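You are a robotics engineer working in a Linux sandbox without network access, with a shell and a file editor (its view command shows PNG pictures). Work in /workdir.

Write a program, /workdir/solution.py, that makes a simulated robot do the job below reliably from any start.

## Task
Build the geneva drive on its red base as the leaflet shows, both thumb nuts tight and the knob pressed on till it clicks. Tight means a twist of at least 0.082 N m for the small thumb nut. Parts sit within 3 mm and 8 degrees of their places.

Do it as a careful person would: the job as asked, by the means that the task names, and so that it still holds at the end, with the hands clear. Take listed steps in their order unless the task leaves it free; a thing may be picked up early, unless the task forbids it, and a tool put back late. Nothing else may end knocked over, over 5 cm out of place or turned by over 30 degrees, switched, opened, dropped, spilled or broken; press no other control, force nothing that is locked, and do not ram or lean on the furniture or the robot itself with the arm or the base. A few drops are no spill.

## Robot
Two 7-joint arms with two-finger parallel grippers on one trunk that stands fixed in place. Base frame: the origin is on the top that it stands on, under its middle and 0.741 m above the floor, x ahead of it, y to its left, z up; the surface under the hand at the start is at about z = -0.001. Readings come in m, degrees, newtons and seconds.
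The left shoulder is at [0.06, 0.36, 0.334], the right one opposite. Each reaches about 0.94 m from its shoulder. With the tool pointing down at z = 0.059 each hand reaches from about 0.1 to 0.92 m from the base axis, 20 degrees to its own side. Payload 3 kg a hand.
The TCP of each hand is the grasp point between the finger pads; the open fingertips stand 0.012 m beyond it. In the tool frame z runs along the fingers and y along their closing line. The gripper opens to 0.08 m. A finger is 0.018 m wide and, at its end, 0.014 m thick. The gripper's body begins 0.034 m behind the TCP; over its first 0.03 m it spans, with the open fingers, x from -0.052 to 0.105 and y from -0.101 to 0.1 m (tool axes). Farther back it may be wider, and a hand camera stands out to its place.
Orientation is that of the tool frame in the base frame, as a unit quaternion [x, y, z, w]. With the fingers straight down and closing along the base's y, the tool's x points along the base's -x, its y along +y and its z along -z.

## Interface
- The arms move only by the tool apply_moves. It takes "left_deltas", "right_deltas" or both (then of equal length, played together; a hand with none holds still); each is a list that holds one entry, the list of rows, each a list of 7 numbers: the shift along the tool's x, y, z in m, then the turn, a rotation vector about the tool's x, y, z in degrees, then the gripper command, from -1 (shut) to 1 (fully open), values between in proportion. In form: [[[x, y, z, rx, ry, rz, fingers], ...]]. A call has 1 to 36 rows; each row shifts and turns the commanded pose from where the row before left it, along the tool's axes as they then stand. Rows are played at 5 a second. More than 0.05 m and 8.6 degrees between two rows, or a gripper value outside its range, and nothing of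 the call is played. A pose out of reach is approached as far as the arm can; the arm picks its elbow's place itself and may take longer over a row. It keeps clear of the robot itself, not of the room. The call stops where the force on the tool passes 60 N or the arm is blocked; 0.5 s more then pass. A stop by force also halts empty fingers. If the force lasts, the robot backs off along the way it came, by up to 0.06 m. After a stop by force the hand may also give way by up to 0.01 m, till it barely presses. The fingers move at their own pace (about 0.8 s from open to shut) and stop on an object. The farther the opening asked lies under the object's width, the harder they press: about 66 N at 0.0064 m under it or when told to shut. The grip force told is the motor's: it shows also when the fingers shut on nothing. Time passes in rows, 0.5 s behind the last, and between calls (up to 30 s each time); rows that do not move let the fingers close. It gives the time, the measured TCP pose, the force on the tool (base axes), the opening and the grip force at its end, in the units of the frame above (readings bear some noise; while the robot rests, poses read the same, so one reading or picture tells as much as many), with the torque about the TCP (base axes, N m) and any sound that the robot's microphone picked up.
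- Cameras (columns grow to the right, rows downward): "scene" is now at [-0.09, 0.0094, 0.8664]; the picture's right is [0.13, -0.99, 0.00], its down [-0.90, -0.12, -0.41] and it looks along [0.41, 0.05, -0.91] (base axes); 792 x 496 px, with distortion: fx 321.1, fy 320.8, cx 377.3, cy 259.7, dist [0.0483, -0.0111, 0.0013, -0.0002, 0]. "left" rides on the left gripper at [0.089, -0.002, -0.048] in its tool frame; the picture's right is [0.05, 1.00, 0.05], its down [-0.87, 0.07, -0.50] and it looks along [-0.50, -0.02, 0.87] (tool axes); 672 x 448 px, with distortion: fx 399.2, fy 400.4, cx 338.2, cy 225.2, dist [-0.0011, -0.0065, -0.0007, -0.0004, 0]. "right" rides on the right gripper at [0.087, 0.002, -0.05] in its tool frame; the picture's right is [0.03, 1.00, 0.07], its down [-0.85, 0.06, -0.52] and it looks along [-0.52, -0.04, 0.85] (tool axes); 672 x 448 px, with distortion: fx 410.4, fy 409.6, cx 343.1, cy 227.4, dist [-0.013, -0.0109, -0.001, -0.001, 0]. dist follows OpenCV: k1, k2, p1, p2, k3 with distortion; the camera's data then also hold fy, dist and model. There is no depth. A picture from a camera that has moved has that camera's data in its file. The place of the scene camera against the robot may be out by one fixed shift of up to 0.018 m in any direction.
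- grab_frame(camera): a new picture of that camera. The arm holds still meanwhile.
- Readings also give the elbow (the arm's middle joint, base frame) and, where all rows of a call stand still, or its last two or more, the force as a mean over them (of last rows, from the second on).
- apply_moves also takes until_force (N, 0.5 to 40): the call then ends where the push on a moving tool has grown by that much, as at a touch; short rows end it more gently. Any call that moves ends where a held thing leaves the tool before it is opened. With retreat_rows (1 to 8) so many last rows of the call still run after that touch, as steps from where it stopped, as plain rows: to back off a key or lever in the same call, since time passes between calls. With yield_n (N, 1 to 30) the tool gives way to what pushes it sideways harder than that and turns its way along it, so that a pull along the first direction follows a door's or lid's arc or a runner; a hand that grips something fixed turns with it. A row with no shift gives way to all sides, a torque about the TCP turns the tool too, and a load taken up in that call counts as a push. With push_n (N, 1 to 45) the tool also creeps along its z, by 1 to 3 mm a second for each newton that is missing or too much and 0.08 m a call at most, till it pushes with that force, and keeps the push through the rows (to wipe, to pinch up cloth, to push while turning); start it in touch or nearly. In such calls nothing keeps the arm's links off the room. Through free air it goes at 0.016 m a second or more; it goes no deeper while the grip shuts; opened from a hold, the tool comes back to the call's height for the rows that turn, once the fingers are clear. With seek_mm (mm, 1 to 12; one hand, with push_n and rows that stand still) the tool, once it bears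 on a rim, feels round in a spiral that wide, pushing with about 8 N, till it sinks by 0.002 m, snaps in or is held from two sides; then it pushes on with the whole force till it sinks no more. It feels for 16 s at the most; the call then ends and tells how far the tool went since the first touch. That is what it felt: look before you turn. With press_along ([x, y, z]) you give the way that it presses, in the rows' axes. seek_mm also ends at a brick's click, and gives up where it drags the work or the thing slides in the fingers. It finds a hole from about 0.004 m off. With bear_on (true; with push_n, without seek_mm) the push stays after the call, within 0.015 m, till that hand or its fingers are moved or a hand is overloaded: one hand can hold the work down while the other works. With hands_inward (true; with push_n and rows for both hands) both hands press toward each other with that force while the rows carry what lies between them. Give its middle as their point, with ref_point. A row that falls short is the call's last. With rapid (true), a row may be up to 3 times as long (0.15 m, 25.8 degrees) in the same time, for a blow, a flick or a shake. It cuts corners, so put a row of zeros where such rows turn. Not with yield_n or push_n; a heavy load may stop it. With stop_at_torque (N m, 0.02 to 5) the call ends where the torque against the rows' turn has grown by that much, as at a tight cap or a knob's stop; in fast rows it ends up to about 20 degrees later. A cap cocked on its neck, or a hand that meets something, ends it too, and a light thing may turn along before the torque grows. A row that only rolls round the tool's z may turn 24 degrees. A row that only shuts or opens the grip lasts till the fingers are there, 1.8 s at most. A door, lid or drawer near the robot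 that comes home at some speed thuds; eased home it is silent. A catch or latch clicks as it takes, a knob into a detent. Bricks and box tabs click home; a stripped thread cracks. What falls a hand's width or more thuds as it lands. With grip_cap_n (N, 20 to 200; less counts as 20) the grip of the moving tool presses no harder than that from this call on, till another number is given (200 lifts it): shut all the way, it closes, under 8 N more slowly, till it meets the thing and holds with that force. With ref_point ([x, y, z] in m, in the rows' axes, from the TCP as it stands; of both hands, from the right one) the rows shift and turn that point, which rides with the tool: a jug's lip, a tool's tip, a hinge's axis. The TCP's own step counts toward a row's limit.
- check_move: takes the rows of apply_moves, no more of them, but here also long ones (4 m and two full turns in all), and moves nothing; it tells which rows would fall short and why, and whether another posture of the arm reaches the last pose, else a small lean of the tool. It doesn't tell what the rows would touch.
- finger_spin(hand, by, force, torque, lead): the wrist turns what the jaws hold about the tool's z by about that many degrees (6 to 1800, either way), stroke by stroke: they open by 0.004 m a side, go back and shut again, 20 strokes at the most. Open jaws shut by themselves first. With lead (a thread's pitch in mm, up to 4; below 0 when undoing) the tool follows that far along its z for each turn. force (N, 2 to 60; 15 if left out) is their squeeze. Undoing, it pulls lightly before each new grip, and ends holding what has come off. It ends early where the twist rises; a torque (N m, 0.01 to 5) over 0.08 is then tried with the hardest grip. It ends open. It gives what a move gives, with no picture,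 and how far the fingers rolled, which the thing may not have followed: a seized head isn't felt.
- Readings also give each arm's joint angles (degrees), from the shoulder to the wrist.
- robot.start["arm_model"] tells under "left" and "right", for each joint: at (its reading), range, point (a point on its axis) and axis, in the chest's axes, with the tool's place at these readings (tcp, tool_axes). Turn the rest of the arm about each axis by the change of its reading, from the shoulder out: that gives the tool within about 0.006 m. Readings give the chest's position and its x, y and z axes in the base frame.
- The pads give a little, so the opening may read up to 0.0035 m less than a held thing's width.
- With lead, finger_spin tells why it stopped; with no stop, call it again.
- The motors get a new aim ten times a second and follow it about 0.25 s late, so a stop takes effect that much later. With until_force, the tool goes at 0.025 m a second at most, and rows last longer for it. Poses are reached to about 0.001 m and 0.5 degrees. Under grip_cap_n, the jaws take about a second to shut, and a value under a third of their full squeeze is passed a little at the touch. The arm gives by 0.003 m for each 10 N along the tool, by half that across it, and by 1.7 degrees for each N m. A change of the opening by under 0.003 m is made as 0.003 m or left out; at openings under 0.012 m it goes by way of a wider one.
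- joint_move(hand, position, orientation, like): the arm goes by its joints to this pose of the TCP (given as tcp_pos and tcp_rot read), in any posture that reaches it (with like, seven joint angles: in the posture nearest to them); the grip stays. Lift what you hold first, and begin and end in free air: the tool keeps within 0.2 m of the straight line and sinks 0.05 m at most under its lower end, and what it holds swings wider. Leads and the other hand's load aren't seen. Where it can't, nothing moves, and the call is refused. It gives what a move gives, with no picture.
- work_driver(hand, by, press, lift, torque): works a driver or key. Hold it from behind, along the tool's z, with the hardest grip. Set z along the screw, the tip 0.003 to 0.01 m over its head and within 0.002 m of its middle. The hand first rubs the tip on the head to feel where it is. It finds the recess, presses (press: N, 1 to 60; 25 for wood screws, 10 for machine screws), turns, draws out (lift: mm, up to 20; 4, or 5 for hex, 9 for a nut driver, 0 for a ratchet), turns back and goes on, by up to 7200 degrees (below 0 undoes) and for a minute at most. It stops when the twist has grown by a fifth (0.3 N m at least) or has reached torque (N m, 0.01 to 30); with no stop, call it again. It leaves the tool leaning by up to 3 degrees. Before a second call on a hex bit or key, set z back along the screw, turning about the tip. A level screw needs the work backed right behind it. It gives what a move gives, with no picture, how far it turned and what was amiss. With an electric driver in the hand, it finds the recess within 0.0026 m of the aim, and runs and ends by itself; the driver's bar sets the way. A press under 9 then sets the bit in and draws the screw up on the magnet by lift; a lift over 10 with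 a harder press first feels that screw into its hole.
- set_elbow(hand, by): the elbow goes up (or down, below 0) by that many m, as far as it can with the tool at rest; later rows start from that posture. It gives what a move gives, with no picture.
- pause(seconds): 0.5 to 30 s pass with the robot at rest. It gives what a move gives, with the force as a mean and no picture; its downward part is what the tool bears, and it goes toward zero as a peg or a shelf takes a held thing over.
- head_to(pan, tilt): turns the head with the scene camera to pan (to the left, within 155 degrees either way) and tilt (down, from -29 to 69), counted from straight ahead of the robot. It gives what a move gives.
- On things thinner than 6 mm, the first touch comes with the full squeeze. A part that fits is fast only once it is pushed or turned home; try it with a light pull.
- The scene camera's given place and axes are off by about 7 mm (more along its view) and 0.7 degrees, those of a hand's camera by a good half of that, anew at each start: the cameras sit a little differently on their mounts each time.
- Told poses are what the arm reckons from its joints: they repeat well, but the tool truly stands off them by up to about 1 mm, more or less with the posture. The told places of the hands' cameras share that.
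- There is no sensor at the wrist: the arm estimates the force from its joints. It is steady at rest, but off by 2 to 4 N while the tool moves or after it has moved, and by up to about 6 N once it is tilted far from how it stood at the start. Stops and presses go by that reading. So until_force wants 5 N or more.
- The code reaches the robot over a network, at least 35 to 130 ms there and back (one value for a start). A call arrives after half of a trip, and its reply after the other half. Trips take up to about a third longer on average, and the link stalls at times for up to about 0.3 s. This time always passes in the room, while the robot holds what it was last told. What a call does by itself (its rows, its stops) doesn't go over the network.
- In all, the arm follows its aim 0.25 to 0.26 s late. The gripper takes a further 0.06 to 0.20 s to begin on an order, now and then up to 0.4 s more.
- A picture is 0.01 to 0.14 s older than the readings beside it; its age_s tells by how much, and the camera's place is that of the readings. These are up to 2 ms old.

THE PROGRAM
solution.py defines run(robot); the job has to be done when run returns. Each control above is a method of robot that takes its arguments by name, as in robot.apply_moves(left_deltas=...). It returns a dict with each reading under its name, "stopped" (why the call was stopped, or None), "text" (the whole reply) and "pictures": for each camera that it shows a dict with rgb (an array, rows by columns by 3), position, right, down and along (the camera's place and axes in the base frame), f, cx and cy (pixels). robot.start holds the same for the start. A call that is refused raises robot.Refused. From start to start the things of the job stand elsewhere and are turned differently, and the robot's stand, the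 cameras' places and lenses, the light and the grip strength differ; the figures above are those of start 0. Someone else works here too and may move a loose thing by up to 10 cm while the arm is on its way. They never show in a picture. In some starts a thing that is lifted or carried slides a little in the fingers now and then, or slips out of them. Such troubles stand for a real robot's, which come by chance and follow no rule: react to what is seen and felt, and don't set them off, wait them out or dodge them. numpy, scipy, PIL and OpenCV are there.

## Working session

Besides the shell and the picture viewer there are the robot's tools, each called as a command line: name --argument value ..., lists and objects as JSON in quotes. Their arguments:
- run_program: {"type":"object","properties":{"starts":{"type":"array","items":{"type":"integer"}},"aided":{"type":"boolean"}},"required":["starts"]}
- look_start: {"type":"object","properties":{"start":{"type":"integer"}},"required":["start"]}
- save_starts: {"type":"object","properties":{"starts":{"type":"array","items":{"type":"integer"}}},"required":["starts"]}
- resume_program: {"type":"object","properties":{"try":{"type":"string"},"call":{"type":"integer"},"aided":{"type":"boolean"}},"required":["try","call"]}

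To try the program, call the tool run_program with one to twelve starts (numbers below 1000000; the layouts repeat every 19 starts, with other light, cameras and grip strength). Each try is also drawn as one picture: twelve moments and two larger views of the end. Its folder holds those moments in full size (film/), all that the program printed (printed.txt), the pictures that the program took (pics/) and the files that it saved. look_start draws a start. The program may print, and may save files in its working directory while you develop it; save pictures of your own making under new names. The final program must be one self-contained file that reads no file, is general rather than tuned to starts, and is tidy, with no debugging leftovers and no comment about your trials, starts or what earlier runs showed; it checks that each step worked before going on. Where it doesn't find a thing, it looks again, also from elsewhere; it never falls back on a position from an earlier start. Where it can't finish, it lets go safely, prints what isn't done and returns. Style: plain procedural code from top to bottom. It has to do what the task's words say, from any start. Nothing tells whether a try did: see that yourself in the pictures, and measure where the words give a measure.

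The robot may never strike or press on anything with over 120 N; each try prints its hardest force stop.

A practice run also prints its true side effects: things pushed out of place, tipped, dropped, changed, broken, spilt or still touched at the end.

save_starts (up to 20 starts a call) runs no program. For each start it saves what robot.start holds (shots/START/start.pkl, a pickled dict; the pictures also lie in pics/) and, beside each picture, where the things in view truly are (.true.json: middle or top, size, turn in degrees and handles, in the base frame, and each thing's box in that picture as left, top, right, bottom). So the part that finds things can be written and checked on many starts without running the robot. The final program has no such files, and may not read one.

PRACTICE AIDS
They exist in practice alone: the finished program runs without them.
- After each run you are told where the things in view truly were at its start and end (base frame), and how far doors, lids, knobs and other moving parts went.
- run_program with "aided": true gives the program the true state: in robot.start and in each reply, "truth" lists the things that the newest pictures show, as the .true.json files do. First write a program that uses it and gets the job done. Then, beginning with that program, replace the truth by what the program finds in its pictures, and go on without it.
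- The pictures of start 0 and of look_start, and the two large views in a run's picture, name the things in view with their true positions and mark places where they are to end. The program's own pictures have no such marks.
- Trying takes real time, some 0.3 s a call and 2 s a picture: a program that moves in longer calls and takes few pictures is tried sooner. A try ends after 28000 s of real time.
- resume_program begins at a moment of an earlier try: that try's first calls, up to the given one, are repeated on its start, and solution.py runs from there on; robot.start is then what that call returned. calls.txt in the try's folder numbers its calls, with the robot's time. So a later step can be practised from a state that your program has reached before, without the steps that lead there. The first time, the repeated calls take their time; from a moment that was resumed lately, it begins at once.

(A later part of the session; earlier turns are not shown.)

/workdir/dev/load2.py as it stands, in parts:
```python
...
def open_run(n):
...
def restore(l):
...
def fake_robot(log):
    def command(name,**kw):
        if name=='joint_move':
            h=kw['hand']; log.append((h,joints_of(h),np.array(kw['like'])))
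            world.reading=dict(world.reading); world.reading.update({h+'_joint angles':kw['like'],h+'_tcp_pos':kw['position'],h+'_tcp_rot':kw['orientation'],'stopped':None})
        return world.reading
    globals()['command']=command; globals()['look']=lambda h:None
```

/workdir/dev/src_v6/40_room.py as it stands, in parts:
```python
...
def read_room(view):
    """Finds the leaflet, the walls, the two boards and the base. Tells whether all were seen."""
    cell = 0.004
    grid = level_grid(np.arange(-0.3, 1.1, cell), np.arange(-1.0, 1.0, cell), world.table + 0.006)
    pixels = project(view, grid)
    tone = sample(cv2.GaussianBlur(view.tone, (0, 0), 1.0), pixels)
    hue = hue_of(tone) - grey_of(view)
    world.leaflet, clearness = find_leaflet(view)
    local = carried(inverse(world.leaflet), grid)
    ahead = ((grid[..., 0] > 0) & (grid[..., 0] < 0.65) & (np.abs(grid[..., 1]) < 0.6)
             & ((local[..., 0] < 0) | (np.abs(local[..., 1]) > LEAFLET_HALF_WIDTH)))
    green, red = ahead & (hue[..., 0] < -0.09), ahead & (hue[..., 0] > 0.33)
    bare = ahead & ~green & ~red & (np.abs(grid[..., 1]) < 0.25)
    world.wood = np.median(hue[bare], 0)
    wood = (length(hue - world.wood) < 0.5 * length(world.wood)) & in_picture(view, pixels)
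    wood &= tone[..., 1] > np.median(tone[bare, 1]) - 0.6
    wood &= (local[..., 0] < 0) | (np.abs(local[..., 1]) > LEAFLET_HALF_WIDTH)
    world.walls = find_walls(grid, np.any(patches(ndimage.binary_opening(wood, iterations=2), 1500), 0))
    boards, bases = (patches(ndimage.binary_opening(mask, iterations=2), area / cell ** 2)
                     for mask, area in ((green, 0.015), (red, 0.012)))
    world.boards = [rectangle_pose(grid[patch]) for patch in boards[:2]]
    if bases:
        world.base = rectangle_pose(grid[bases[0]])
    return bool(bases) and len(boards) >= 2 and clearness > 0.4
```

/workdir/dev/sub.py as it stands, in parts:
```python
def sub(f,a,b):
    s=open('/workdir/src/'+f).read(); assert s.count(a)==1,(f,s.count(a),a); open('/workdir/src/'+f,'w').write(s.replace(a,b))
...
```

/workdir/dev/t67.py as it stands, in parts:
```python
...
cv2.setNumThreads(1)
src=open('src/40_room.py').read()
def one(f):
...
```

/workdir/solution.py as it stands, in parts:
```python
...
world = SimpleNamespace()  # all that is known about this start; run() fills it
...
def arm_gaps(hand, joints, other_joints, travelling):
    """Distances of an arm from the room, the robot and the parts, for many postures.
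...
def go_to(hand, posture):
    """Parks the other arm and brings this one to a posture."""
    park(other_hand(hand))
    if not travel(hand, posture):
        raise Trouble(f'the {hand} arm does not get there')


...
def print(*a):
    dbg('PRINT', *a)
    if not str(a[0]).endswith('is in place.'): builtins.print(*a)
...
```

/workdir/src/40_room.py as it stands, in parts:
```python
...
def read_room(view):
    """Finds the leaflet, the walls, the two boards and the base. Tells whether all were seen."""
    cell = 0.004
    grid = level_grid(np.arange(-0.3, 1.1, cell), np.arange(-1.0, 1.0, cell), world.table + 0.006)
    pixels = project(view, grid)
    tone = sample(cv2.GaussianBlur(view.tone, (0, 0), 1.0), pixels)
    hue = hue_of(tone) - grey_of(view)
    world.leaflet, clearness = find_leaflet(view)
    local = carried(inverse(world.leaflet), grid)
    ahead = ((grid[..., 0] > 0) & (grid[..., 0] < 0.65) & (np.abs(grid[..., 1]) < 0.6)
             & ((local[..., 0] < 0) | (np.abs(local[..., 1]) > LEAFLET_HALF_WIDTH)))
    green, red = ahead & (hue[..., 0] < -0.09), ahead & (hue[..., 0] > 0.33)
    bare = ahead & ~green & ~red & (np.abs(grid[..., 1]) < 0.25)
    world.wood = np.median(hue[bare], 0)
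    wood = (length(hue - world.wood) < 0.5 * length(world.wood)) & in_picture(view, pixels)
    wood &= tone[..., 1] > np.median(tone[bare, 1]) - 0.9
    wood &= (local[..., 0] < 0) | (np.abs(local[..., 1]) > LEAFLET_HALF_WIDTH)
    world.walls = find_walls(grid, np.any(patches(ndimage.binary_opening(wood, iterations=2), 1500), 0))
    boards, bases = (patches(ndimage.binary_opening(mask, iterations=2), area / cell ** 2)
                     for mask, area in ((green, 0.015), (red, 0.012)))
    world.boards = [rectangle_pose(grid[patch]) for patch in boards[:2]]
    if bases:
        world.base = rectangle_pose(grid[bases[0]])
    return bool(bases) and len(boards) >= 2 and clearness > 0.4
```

```bash
cd /workdir && python3 - <<'E'
exec(open('dev/sub.py').read())
sub('40_room.py', "np.median(tone[bare, 1]) - 0.6", "np.median(tone[bare, 1]) - 0.9")
E
cat > dev/t68.py <<'E'
exec(open('/workdir/dev/load2.py').read())
d,L=open_run('041_start239'); worst=[]
for seed in range(25):
    restore(L[62]); world.random=np.random.default_rng(seed); log=[]; fake_robot(log)
    go_to('right',np.array([51,1,11,165,-1,14,-51.]))
    worst.append(np.min([arm_gaps(h,np.linspace(a,b,30),world.parked['left'],True).min(1) for h,a,b in log if h=='right'],0))
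print((np.min(worst,0)*1000).round())
E
python3 dev/t68.py; awk 'length>120{print FILENAME": "FNR": "length}' src/*.py; dev/mk.sh; grep -n "#" solution.py | grep -v "# -----" | cut -c1-150; grep -nE "open\(|pickle|truth|debug|dbg" solution.py
```

```text
[ 29.  23. -37.  32.  13.  70.  26. 179.  10.  35.  86. 116.]
2030 solution.py
19:world = SimpleNamespace()  # all that is known about this start; run() fills it
155:# Drawings are in millimetres at the nominal size; the true size is measured at each start.
435:WALL_DOUBT = 0.045  # the scene camera may show a wall this much too far off
521:# Each link as (offset, length, twist), from the shoulder to the wrist.
528:# Balls that cover an arm, as (link, x, y, z, radius); link 7 is the tool.
538:ARM_MARGIN, PEDESTAL_MARGIN = 0.029, 0.003  # the robot refuses to come nearer to itself
540:CEILING = 0.88  # with the wrist higher than this the robot may swing the elbow anywhere
563:    s6 = np.einsum('nij,ni->nj', R6, SHOULDER[hand] - wrist)  # the shoulder as link 6 sees it
967:    # The numbers: height and size, then for each hand the base's x, y and turn and the camera's shift and turn.
1005:# The leaflet's steps in their order: the part, its seat on the base (mm), its turn there, the height at which
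1006:# it first meets what it goes on, and whether it goes round with the drive arm.
1070:# Colours as red over green and green over blue, counted from grey. Brass is counted from the table's wood.
1075:# Each kind's colour, the least area that it shows (mm2), the tilts at which it can rest and its symmetry.
1280:    elif part.kind == 'lock cam':  # where brass shines, it has the colour of wood
1388:# Where the fingers hold each kind (mm): x of an upright axis, the width across it, the lowest and highest z
1389:# of that band, and the z for the fingers' ends.
1394:# How far a part may slide down its post by itself, because the post's top stops the palm.
1638:NUT_TORQUE, NUT_LEAD = 0.12, 1.5  # N m, mm a turn
1639:ARM_GIVE = 0.0003  # m for each newton
1640:SEATED = 0.0025  # a part counts as seated up to this height over its seat
1772:    # One wiggle, as a rotation vector in degrees, by the part's symmetry.
1987:    world.in_vain = []  # spots at which the part seemed to lie but did not
```

run_program --starts '[250,251,252,253,254,255,256,257,258,259,260,261]'

```text
start 250: the program ran to its end; ended at 1179 s after 557 calls; force stops 0; side effects: none; picture: runs/042_start250/film.png
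truly, at the start (base frame, m): model base middle [0.33, -0.011, 0.035], turned -173.0 degrees; short collar middle [0.38, 0.4, 0.014], turned 34.0 degrees; tall collar middle [0.338, 0.406, 0.019], turned -1.0 degrees; drive arm middle [0.249, 0.321, 0.028], turned -175.0 degrees; drive pin middle [0.386, 0.197, 0.009], turned 164.0 degrees; lock cam middle [0.248, 0.2, 0.018], turned -157.0 degrees; star wheel middle [0.267, -0.133, 0.017], turned -173.0 degrees; blue crank middle [0.257, -0.297, 0.018], turned 89.0 degrees; small thumb nut middle [0.445, -0.303, 0.008], turned -148.0 degrees; small thumb nut middle [0.365, -0.249, 0.017], turned -103.0 degrees; crank knob middle [0.273, -0.205, 0.017], turned 149.0 degrees; geneva drive leaflet middle [0.595, -0.014, 0.129], turned -88.0 degrees; star board middle [0.327, -0.241, 0.002], turned -93.0 degrees; cam board middle [0.326, 0.317, 0.002], turned -82.0 degrees
truly, at the end (base frame, m): model base middle [0.33, -0.01, 0.035], turned -173.0 degrees; drive arm middle [0.365, -0.019, 0.042], turned -83.0 degrees; drive pin middle [0.369, -0.053, 0.036], turned 130.0 degrees; lock cam middle [0.362, -0.001, 0.043], turned -83.0 degrees; star wheel middle [0.296, -0.014, 0.043], turned -173.0 degrees; blue crank middle [0.36, 0.014, 0.063], turned -82.0 degrees; small thumb nut middle [0.296, -0.014, 0.061], turned -73.0 degrees; small thumb nut middle [0.363, -0.006, 0.072], turned 32.0 degrees; crank knob middle [0.357, 0.036, 0.077], turned 45.0 degrees
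The short collar is in place.
the tall collar slipped out of the fingers
The tall collar is in place.
the drive arm slipped out of the fingers
the drive arm slipped out of the fingers
the drive arm slipped out of the fingers
The drive arm is in place.
The drive pin is in place.
The lock cam is in place.
The star wheel is in place.
The crank is in place.
The nut is in place.
The nut is in place.
The knob is in place.
The geneva drive is built.

start 251: the program ran to its end; ended at 1118 s after 477 calls; force stops 0; side effects: none; picture: runs/042_start251/film.png
truly, at the start (base frame, m): model base middle [0.286, 0.069, 0.03], turned -134.0 degrees; short collar middle [0.181, 0.298, 0.011], turned 12.0 degrees; tall collar middle [0.175, 0.231, 0.004], turned -102.0 degrees; drive arm middle [0.32, 0.245, 0.024], turned 129.0 degrees; drive pin middle [0.264, 0.192, 0.005], turned 91.0 degrees; lock cam middle [0.252, 0.412, 0.014], turned 50.0 degrees; star wheel middle [0.296, -0.166, 0.014], turned 125.0 degrees; blue crank middle [0.482, -0.169, 0.014], turned 91.0 degrees; small thumb nut middle [0.288, -0.26, 0.004], turned -135.0 degrees; small thumb nut middle [0.442, -0.258, 0.013], turned 170.0 degrees; crank knob middle [0.384, -0.264, 0.014], turned 15.0 degrees; geneva drive leaflet middle [0.534, 0.204, 0.126], turned -76.0 degrees; star board middle [0.4, -0.224, -0.001], turned -79.0 degrees; cam board middle [0.284, 0.314, -0.001], turned -77.0 degrees
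truly, at the end (base frame, m): model base middle [0.286, 0.07, 0.03], turned -134.0 degrees; tall collar middle [0.263, 0.046, 0.018], turned -85.0 degrees; drive arm middle [0.317, 0.085, 0.037], turned -43.0 degrees; drive pin middle [0.342, 0.062, 0.032], turned 45.0 degrees; lock cam middle [0.304, 0.097, 0.038], turned -43.0 degrees; star wheel middle [0.263, 0.046, 0.038], turned 136.0 degrees; blue crank middle [0.294, 0.106, 0.058], turned -42.0 degrees; small thumb nut middle [0.263, 0.046, 0.056], turned 178.0 degrees; small thumb nut middle [0.308, 0.093, 0.067], turned -42.0 degrees; crank knob middle [0.278, 0.121, 0.072], turned 74.0 degrees
joint_move was refused: it found no way there; nothing moved
joint_move was refused: it found no way there; nothing moved
joint_move was refused: it found no way there; nothing moved
joint_move was refused: it found no way there; nothing moved
joint_move was refused: it found no way there; nothing moved
joint_move was refused: it found no way there; nothing moved
joint_move was refused: it found no way there; nothing moved
joint_move was refused: it found no way there; nothing moved
The short collar is in place.
The tall collar is in place.
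The drive arm is in place.
The drive pin is in place.
joint_move was refused: it found no way there; nothing moved
The lock cam is in place.
The star wheel is in place.
The crank is in place.
The nut is in place.
The nut is in place.
The knob is in place.
The geneva drive is built.

start 252: the program ran to its end; ended at 1263 s after 591 calls; force stops 0; side effects: none; picture: runs/042_start252/film.png
truly, at the start (base frame, m): model base middle [0.247, -0.02, 0.041], turned 30.0 degrees; short collar middle [0.212, 0.187, 0.018], turned -39.0 degrees; tall collar middle [0.397, -0.192, 0.024], turned -142.0 degrees; drive arm middle [0.373, -0.298, 0.033], turned 59.0 degrees; drive pin middle [0.416, -0.417, 0.025], turned -137.0 degrees; lock cam middle [0.504, -0.304, 0.024], turned -13.0 degrees; star wheel middle [0.085, 0.179, 0.022], turned 61.0 degrees; blue crank middle [0.208, 0.269, 0.022], turned -145.0 degrees; small thumb nut middle [0.155, 0.116, 0.021], turned -63.0 degrees; small thumb nut middle [0.362, -0.232, 0.021], turned -43.0 degrees; crank knob middle [0.39, -0.434, 0.022], turned 46.0 degrees; cam board middle [0.437, -0.29, 0.005], turned -59.0 degrees; geneva drive leaflet middle [0.477, 0.166, 0.131], turned -59.0 degrees
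truly, at the end (base frame, m): model base middle [0.247, -0.02, 0.041], turned 30.0 degrees; drive arm middle [0.208, -0.026, 0.048], turned 119.0 degrees; drive pin middle [0.19, 0.007, 0.042], turned 36.0 degrees; lock cam middle [0.218, -0.043, 0.049], turned 120.0 degrees; star wheel middle [0.278, -0.002, 0.049], turned 31.0 degrees; blue crank middle [0.226, -0.057, 0.071], turned 119.0 degrees; small thumb nut middle [0.215, -0.038, 0.082], turned 4.0 degrees; small thumb nut middle [0.278, -0.002, 0.07], turned 135.0 degrees; crank knob middle [0.238, -0.079, 0.087], turned -31.0 degrees
The short collar is in place.
The tall collar is in place.
The drive arm is in place.
the drive pin slipped out of the fingers
The drive pin is in place.
the lock cam slipped out of the fingers
The lock cam is in place.
the star wheel slipped out of the fingers
The star wheel is in place.
the crank slipped out of the fingers
The crank is in place.
The nut is in place.
The nut is in place.
The knob is in place.
The geneva drive is built.

start 253: the program ran to its end; ended at 1118 s after 503 calls; force stops 0; side effects: none; picture: runs/042_start253/film.png
truly, at the start (base frame, m): model base middle [0.339, 0.085, 0.036], turned 8.0 degrees; short collar middle [0.328, -0.261, 0.014], turned 45.0 degrees; tall collar middle [0.29, 0.329, 0.02], turned 158.0 degrees; drive arm middle [0.421, 0.282, 0.029], turned 130.0 degrees; drive pin middle [0.303, 0.173, 0.009], turned -76.0 degrees; lock cam middle [0.327, 0.39, 0.019], turned 130.0 degrees; star wheel middle [0.425, -0.331, 0.018], turned 32.0 degrees; blue crank middle [0.39, -0.197, 0.018], turned -33.0 degrees; small thumb nut middle [0.411, 0.207, 0.017], turned 30.0 degrees; small thumb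 nut middle [0.206, -0.371, 0.017], turned -29.0 degrees; crank knob middle [0.416, -0.236, 0.018], turned 96.0 degrees; geneva drive leaflet middle [0.577, 0.047, 0.129], turned -87.0 degrees; star board middle [0.32, -0.285, 0.002], turned -96.0 degrees; cam board middle [0.318, 0.295, 0.002], turned -90.0 degrees
truly, at the end (base frame, m): model base middle [0.338, 0.085, 0.036], turned 9.0 degrees; drive arm middle [0.303, 0.093, 0.043], turned 97.0 degrees; drive pin middle [0.298, 0.129, 0.037], turned -79.0 degrees; lock cam middle [0.305, 0.075, 0.044], turned 98.0 degrees; star wheel middle [0.373, 0.091, 0.044], turned 99.0 degrees; blue crank middle [0.307, 0.06, 0.065], turned 98.0 degrees; small thumb nut middle [0.304, 0.08, 0.075], turned -102.0 degrees; small thumb nut middle [0.373, 0.09, 0.063], turned 99.0 degrees; crank knob middle [0.31, 0.037, 0.08], turned -24.0 degrees
The short collar is in place.
The tall collar is in place.
The drive arm is in place.
The drive pin is in place.
The lock cam is in place.
The star wheel is in place.
The crank is in place.
The nut is in place.
The nut is in place.
The knob is in place.
The geneva drive is built.

start 254: the program ran to its end; ended at 1003 s after 405 calls; force stops 0; side effects: none; picture: runs/042_start254/film.png
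truly, at the start (base frame, m): model base middle [0.313, 0.089, 0.036], turned 81.0 degrees; short collar middle [0.293, 0.448, 0.009], turned 1.0 degrees; tall collar middle [0.225, 0.319, 0.009], turned 150.0 degrees; drive arm middle [0.286, 0.259, 0.029], turned -136.0 degrees; drive pin middle [0.452, 0.23, 0.01], turned 146.0 degrees; lock cam middle [0.454, 0.382, 0.02], turned 27.0 degrees; star wheel middle [0.231, -0.203, 0.019], turned -62.0 degrees; blue crank middle [0.415, -0.156, 0.019], turned 111.0 degrees; small thumb nut middle [0.431, -0.289, 0.018], turned 109.0 degrees; small thumb nut middle [0.313, -0.26, 0.018], turned -106.0 degrees; crank knob middle [0.213, -0.295, 0.007], turned -125.0 degrees; geneva drive leaflet middle [0.59, 0.013, 0.13], turned -85.0 degrees; cam board middle [0.353, 0.339, 0.004], turned -89.0 degrees; star board middle [0.345, -0.239, 0.004], turned -67.0 degrees
truly, at the end (base frame, m): model base middle [0.313, 0.088, 0.036], turned 81.0 degrees; drive arm middle [0.296, 0.057, 0.043], turned 170.0 degrees; drive pin middle [0.262, 0.063, 0.038], turned 115.0 degrees; lock cam middle [0.313, 0.054, 0.044], turned 171.0 degrees; star wheel middle [0.319, 0.121, 0.044], turned -9.0 degrees; blue crank middle [0.328, 0.052, 0.064], turned 170.0 degrees; small thumb nut middle [0.308, 0.055, 0.074], turned 89.0 degrees; small thumb nut middle [0.319, 0.121, 0.063], turned 17.0 degrees; crank knob middle [0.35, 0.048, 0.079], turned -167.0 degrees
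The short collar is in place.
The tall collar is in place.
The drive arm is in place.
The drive pin is in place.
The lock cam is in place.
The star wheel is in place.
The crank is in place.
The nut is in place.
The nut is in place.
The knob is in place.
The geneva drive is built.

start 255: the program ran to its end; ended at 1036 s after 469 calls; force stops 0; side effects: none; picture: runs/042_start255/film.png
truly, at the start (base frame, m): model base middle [0.281, -0.081, 0.033], turned 24.0 degrees; short collar middle [0.252, 0.209, 0.014], turned 48.0 degrees; tall collar middle [0.222, 0.316, 0.008], turned 22.0 degrees; drive arm middle [0.331, 0.11, 0.015], turned -171.0 degrees; drive pin middle [0.366, 0.335, 0.008], turned -16.0 degrees; lock cam middle [0.38, 0.204, 0.018], turned 37.0 degrees; star wheel middle [0.27, -0.236, 0.017], turned -131.0 degrees; blue crank middle [0.4, -0.279, 0.017], turned 141.0 degrees; small thumb nut middle [0.345, -0.408, 0.016], turned -137.0 degrees; small thumb nut middle [0.404, -0.403, 0.016], turned 13.0 degrees; crank knob middle [0.385, -0.199, 0.005], turned 40.0 degrees; geneva drive leaflet middle [0.607, -0.071, 0.129], turned -84.0 degrees; cam board middle [0.304, 0.22, 0.002], turned -84.0 degrees; star board middle [0.369, -0.321, 0.002], turned -89.0 degrees
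truly, at the end (base frame, m): model base middle [0.278, -0.082, 0.033], turned 23.0 degrees; drive arm middle [0.244, -0.083, 0.04], turned 113.0 degrees; drive pin middle [0.232, -0.053, 0.034], turned -33.0 degrees; lock cam middle [0.251, -0.099, 0.04], turned 114.0 degrees; star wheel middle [0.307, -0.07, 0.04], turned -157.0 degrees; blue crank middle [0.257, -0.112, 0.06], turned 113.0 degrees; small thumb nut middle [0.249, -0.095, 0.069], turned -30.0 degrees; small thumb nut middle [0.307, -0.07, 0.058], turned -54.0 degrees; crank knob middle [0.265, -0.131, 0.073], turned -19.0 degrees
The short collar is in place.
The tall collar is in place.
The drive arm is in place.
The drive pin is in place.
The lock cam is in place.
the star wheel slipped out of the fingers
The star wheel is in place.
The crank is in place.
The nut is in place.
The nut is in place.
The knob is in place.
The geneva drive is built.

start 256: the program ran to its end; ended at 1143 s after 518 calls; force stops 0; side effects: none; picture: runs/042_start256/film.png
truly, at the start (base frame, m): model base middle [0.288, -0.01, 0.04], turned -180.0 degrees; short collar middle [0.388, 0.308, 0.017], turned 62.0 degrees; tall collar middle [0.227, 0.301, 0.023], turned 145.0 degrees; drive arm middle [0.317, 0.16, 0.032], turned 112.0 degrees; drive pin middle [0.262, 0.138, 0.024], turned 121.0 degrees; lock cam middle [0.393, 0.232, 0.023], turned -94.0 degrees; star wheel middle [0.288, -0.285, 0.022], turned 80.0 degrees; blue crank middle [0.357, -0.356, 0.022], turned 82.0 degrees; small thumb nut middle [0.466, -0.21, 0.02], turned 173.0 degrees; small thumb nut middle [0.385, -0.224, 0.02], turned 171.0 degrees; crank knob middle [0.52, -0.242, 0.008], turned -144.0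 degrees; geneva drive leaflet middle [0.606, 0.04, 0.131], turned -82.0 degrees; star board middle [0.378, -0.318, 0.005], turned -79.0 degrees; cam board middle [0.31, 0.236, 0.005], turned -83.0 degrees
truly, at the end (base frame, m): model base middle [0.287, -0.008, 0.04], turned 180.0 degrees; drive arm middle [0.323, -0.022, 0.047], turned -91.0 degrees; drive pin middle [0.323, -0.059, 0.041], turned 87.0 degrees; lock cam middle [0.323, -0.002, 0.048], turned -90.0 degrees; star wheel middle [0.251, -0.008, 0.048], turned 90.0 degrees; blue crank middle [0.324, 0.013, 0.071], turned -90.0 degrees; small thumb nut middle [0.251, -0.008, 0.069], turned 120.0 degrees; small thumb nut middle [0.323, -0.008, 0.081], turned 148.0 degrees; crank knob middle [0.324, 0.038, 0.086], turned -169.0 degrees
The short collar is in place.
The tall collar is in place.
The drive arm is in place.
The drive pin is in place.
The lock cam is in place.
The star wheel is in place.
the crank does not go onto its seat
the crank is no longer where it was
The crank is in place.
The nut is in place.
The nut is in place.
The knob is in place.
The geneva drive is built.

start 257: the program ran to its end; ended at 1020 s after 420 calls; force stops 0; side effects: none; picture: runs/042_start257/film.png
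truly, at the start (base frame, m): model base middle [0.245, -0.003, 0.033], turned 173.0 degrees; short collar middle [0.374, 0.224, 0.013], turned -85.0 degrees; tall collar middle [0.209, 0.229, 0.019], turned -80.0 degrees; drive arm middle [0.234, 0.416, 0.022], turned -58.0 degrees; lock cam middle [0.318, 0.294, 0.018], turned 66.0 degrees; star wheel middle [0.223, -0.17, 0.017], turned -20.0 degrees; blue crank middle [0.19, -0.285, 0.012], turned -108.0 degrees; small thumb nut middle [0.388, -0.155, 0.016], turned 58.0 degrees; small thumb nut middle [0.331, -0.295, 0.016], turned 72.0 degrees; crank knob middle [0.254, -0.275, 0.016], turned -163.0 degrees; geneva drive leaflet middle [0.563, 0.009, 0.128], turned -89.0 degrees; star board middle [0.309, -0.245, 0.002], turned -88.0 degrees
truly, at the end (base frame, m): model base middle [0.245, -0.001, 0.033], turned 173.0 degrees; drive arm middle [0.276, -0.018, 0.04], turned -97.0 degrees; drive pin middle [0.272, -0.052, 0.035], turned -170.0 degrees; lock cam middle [0.278, -0.001, 0.041], turned -97.0 degrees; star wheel middle [0.212, 0.003, 0.041], turned -8.0 degrees; blue crank middle [0.28, 0.013, 0.061], turned -98.0 degrees; small thumb nut middle [0.212, 0.003, 0.06], turned 130.0 degrees; small thumb nut middle [0.277, -0.006, 0.07], turned -103.0 degrees; crank knob middle [0.283, 0.035, 0.075], turned 90.0 degrees
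The short collar is in place.
The tall collar is in place.
The drive arm is in place.
The drive pin is in place.
The lock cam is in place.
The star wheel is in place.
The crank is in place.
The nut is in place.
The nut is in place.
The knob is in place.
The geneva drive is built.

start 258: the program ran to its end; ended at 998 s after 434 calls; force stops 0; side effects: none; picture: runs/042_start258/film.png
truly, at the start (base frame, m): model base middle [0.24, 0.114, 0.035], turned 169.0 degrees; short collar middle [0.441, 0.394, 0.014], turned 154.0 degrees; tall collar middle [0.295, -0.188, 0.019], turned 107.0 degrees; drive arm middle [0.433, 0.449, 0.028], turned 169.0 degrees; drive pin middle [0.243, 0.346, 0.008], turned 153.0 degrees; lock cam middle [0.328, -0.114, 0.019], turned -153.0 degrees; star wheel middle [0.305, 0.434, 0.018], turned -158.0 degrees; blue crank middle [0.4, 0.317, 0.018], turned 159.0 degrees; small thumb nut middle [0.151, -0.242, 0.016], turned 55.0 degrees; small thumb nut middle [0.224, -0.051, 0.016], turned 125.0 degrees; crank knob middle [0.26, -0.078, 0.017], turned 68.0 degrees; geneva drive leaflet middle [0.545, 0.036, 0.128], turned -110.0 degrees; star board middle [0.362, 0.366, 0.001], turned -89.0 degrees; cam board middle [0.222, -0.146, 0.001], turned -91.0 degrees
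truly, at the end (base frame, m): model base middle [0.241, 0.114, 0.035], turned 168.0 degrees; tall collar middle [0.207, 0.121, 0.021], turned 148.0 degrees; drive arm middle [0.272, 0.094, 0.042], turned -101.0 degrees; drive pin middle [0.265, 0.059, 0.037], turned -159.0 degrees; lock cam middle [0.276, 0.113, 0.043], turned -101.0 degrees; star wheel middle [0.206, 0.121, 0.044], turned 168.0 degrees; blue crank middle [0.278, 0.128, 0.065], turned -99.0 degrees; small thumb nut middle [0.275, 0.107, 0.075], turned -83.0 degrees; small thumb nut middle [0.206, 0.121, 0.063], turned 45.0 degrees; crank knob middle [0.282, 0.151, 0.08], turned 55.0 degrees
The short collar is in place.
The tall collar is in place.
The drive arm is in place.
The drive pin is in place.
The lock cam is in place.
The star wheel is in place.
The crank is in place.
The nut is in place.
The nut is in place.
The knob is in place.
The geneva drive is built.

start 259: the program ran to its end; ended at 1099 s after 435 calls; force stops 0; side effects: none; picture: runs/042_start259/film.png
truly, at the start (base frame, m): model base middle [0.344, -0.047, 0.032], turned 19.0 degrees; short collar middle [0.467, -0.361, 0.01], turned 151.0 degrees; tall collar middle [0.447, 0.143, 0.015], turned 56.0 degrees; drive arm middle [0.212, 0.198, 0.025], turned -87.0 degrees; drive pin middle [0.426, 0.281, 0.017], turned 86.0 degrees; lock cam middle [0.331, 0.184, 0.015], turned -91.0 degrees; star wheel middle [0.311, -0.306, 0.014], turned -46.0 degrees; blue crank middle [0.373, -0.38, 0.014], turned -26.0 degrees; small thumb nut middle [0.405, -0.425, 0.012], turned -168.0 degrees; small thumb nut middle [0.27, 0.201, 0.012], turned 54.0 degrees; crank knob middle [0.324, -0.401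, 0.013], turned -87.0 degrees; geneva drive leaflet middle [0.607, 0.016, 0.123], turned -81.0 degrees; star board middle [0.391, -0.328, -0.003], turned -94.0 degrees; cam board middle [0.327, 0.222, -0.003], turned -88.0 degrees
truly, at the end (base frame, m): model base middle [0.344, -0.047, 0.032], turned 19.0 degrees; drive arm middle [0.305, -0.046, 0.04], turned 109.0 degrees; drive pin middle [0.293, -0.01, 0.034], turned 37.0 degrees; lock cam middle [0.312, -0.064, 0.041], turned 109.0 degrees; star wheel middle [0.379, -0.036, 0.041], turned 19.0 degrees; blue crank middle [0.316, -0.079, 0.063], turned 107.0 degrees; small thumb nut middle [0.31, -0.059, 0.073], turned 7.0 degrees; small thumb nut middle [0.379, -0.035, 0.061], turned 166.0 degrees; crank knob middle [0.323, -0.103, 0.078], turned 64.0 degrees
The short collar is in place.
The tall collar is in place.
The drive arm is in place.
The drive pin is in place.
The lock cam is in place.
The star wheel is in place.
The crank is in place.
The nut is in place.
The nut is in place.
The knob is in place.
The geneva drive is built.

start 260: the program ran to its end; ended at 963 s after 422 calls; force stops 0; side effects: none; picture: runs/042_start260/film.png
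truly, at the start (base frame, m): model base middle [0.297, -0.087, 0.041], turned -146.0 degrees; short collar middle [0.298, -0.358, 0.019], turned -106.0 degrees; tall collar middle [0.233, 0.292, 0.024], turned 41.0 degrees; drive arm middle [0.327, 0.117, 0.034], turned 51.0 degrees; drive pin middle [0.358, 0.339, 0.013], turned -42.0 degrees; lock cam middle [0.333, 0.264, 0.024], turned 51.0 degrees; star wheel middle [0.257, -0.275, 0.023], turned 138.0 degrees; blue crank middle [0.344, -0.312, 0.023], turned -166.0 degrees; small thumb nut middle [0.257, 0.156, 0.021], turned 96.0 degrees; small thumb nut middle [0.412, -0.2, 0.021], turned -102.0 degrees; crank knob middle [0.425, -0.289, 0.022], turned 32.0 degrees; geneva drive leaflet middle [0.609, -0.017, 0.132], turned -89.0 degrees; star board middle [0.339, -0.29, 0.006], turned -76.0 degrees; cam board middle [0.328, 0.212, 0.006], turned -86.0 degrees
truly, at the end (base frame, m): model base middle [0.297, -0.086, 0.041], turned -146.0 degrees; drive arm middle [0.336, -0.077, 0.049], turned -55.0 degrees; drive pin middle [0.358, -0.108, 0.043], turned -62.0 degrees; lock cam middle [0.325, -0.06, 0.05], turned -54.0 degrees; star wheel middle [0.267, -0.107, 0.05], turned -145.0 degrees; blue crank middle [0.315, -0.048, 0.072], turned -53.0 degrees; small thumb nut middle [0.328, -0.065, 0.083], turned -25.0 degrees; small thumb nut middle [0.267, -0.106, 0.071], turned -161.0 degrees; crank knob middle [0.3, -0.028, 0.088], turned 85.0 degrees
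The short collar is in place.
The tall collar is in place.
The drive arm is in place.
The drive pin is in place.
The lock cam is in place.
The star wheel is in place.
the crank slipped out of the fingers
The crank is in place.
The nut is in place.
The nut is in place.
The knob is in place.
The geneva drive is built.

start 261: the program ran to its end; ended at 1122 s after 475 calls; force stops 0; side effects: none; picture: runs/042_start261/film.png
truly, at the start (base frame, m): model base middle [0.282, -0.105, 0.029], turned -77.0 degrees; short collar middle [0.246, 0.154, 0.009], turned -40.0 degrees; tall collar middle [0.213, 0.197, 0.015], turned -3.0 degrees; drive arm middle [0.201, 0.284, 0.02], turned -109.0 degrees; drive pin middle [0.159, 0.085, 0.009], turned -14.0 degrees; lock cam middle [0.254, 0.101, 0.014], turned -9.0 degrees; star wheel middle [0.288, -0.307, 0.013], turned -97.0 degrees; blue crank middle [0.468, -0.363, 0.013], turned -7.0 degrees; small thumb nut middle [0.329, -0.446, 0.012], turned 145.0 degrees; small thumb nut middle [0.346, -0.246, 0.012], turned 102.0 degrees; crank knob middle [0.31, -0.395, 0.012], turned 53.0 degrees; geneva drive leaflet middle [0.563, -0.035, 0.125], turned -85.0 degrees; star board middle [0.348, -0.336, -0.002], turned -62.0 degrees
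truly, at the end (base frame, m): model base middle [0.283, -0.105, 0.029], turned -77.0 degrees; short collar middle [0.275, -0.073, 0.011], turned -47.0 degrees; drive arm middle [0.288, -0.07, 0.036], turned 14.0 degrees; drive pin middle [0.32, -0.062, 0.031], turned -79.0 degrees; lock cam middle [0.27, -0.075, 0.037], turned 13.0 degrees; star wheel middle [0.29, -0.137, 0.037], turned -77.0 degrees; blue crank middle [0.257, -0.078, 0.057], turned 15.0 degrees; small thumb nut middle [0.275, -0.073, 0.066], turned -111.0 degrees; small thumb nut middle [0.29, -0.137, 0.055], turned -145.0 degrees; crank knob middle [0.236, -0.084, 0.071], turned 26.0 degrees
The short collar is in place.
The tall collar is in place.
The drive arm is in place.
The drive pin is in place.
The lock cam is in place.
The star wheel is in place.
The crank is in place.
The nut is in place.
The nut is in place.
The knob is in place.
The geneva drive is built.
```

```bash
cd /workdir && wc -l solution.py && python -c "import ast;ast.parse(open('solution.py').read());print('ok')" && grep -nE "open\(|np\.load|pickle|imread|imwrite|truth" solution.py | head; ls -la solution.py; ls runs | tail -14; for d in runs/042_*; do echo "== $d"; tail -n 4 $d/printed.txt; done
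```

```text
2030 solution.py
ok
-rw-r--r-- 1 agent agent 97597 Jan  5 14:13 solution.py
041_start248
041_start249
042_start250
042_start251
042_start252
042_start253
042_start254
042_start255
042_start256
042_start257
042_start258
042_start259
042_start260
042_start261
== runs/042_start250
The nut is in place.
The nut is in place.
The knob is in place.
The geneva drive is built.
== runs/042_start251
The nut is in place.
The nut is in place.
The knob is in place.
The geneva drive is built.
== runs/042_start252
The nut is in place.
The nut is in place.
The knob is in place.
The geneva drive is built.
== runs/042_start253
The nut is in place.
The nut is in place.
The knob is in place.
The geneva drive is built.
== runs/042_start254
The nut is in place.
The nut is in place.
The knob is in place.
The geneva drive is built.
== runs/042_start255
The nut is in place.
The nut is in place.
The knob is in place.
The geneva drive is built.
== runs/042_start256
The nut is in place.
The nut is in place.
The knob is in place.
The geneva drive is built.
== runs/042_start257
The nut is in place.
The nut is in place.
The knob is in place.
The geneva drive is built.
== runs/042_start258
The nut is in place.
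The nut is in place.
The knob is in place.
The geneva drive is built.
== runs/042_start259
The nut is in place.
The nut is in place.
The knob is in place.
The geneva drive is built.
== runs/042_start260
The nut is in place.
The nut is in place.
The knob is in place.
The geneva drive is built.
== runs/042_start261
The nut is in place.
The nut is in place.
The knob is in place.
The geneva drive is built.
```

View /workdir/runs/042_start256/film.png

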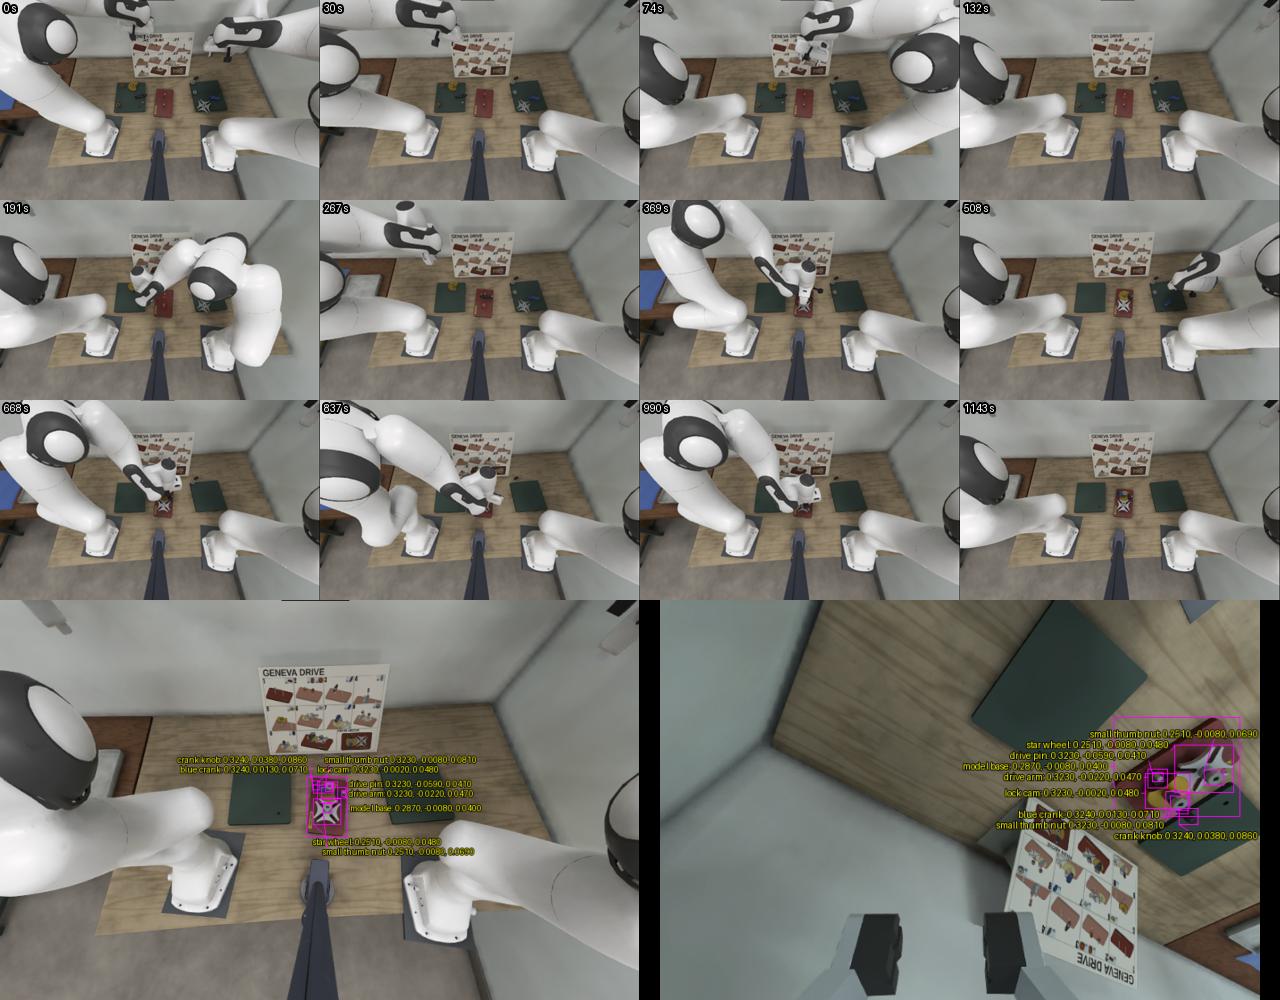

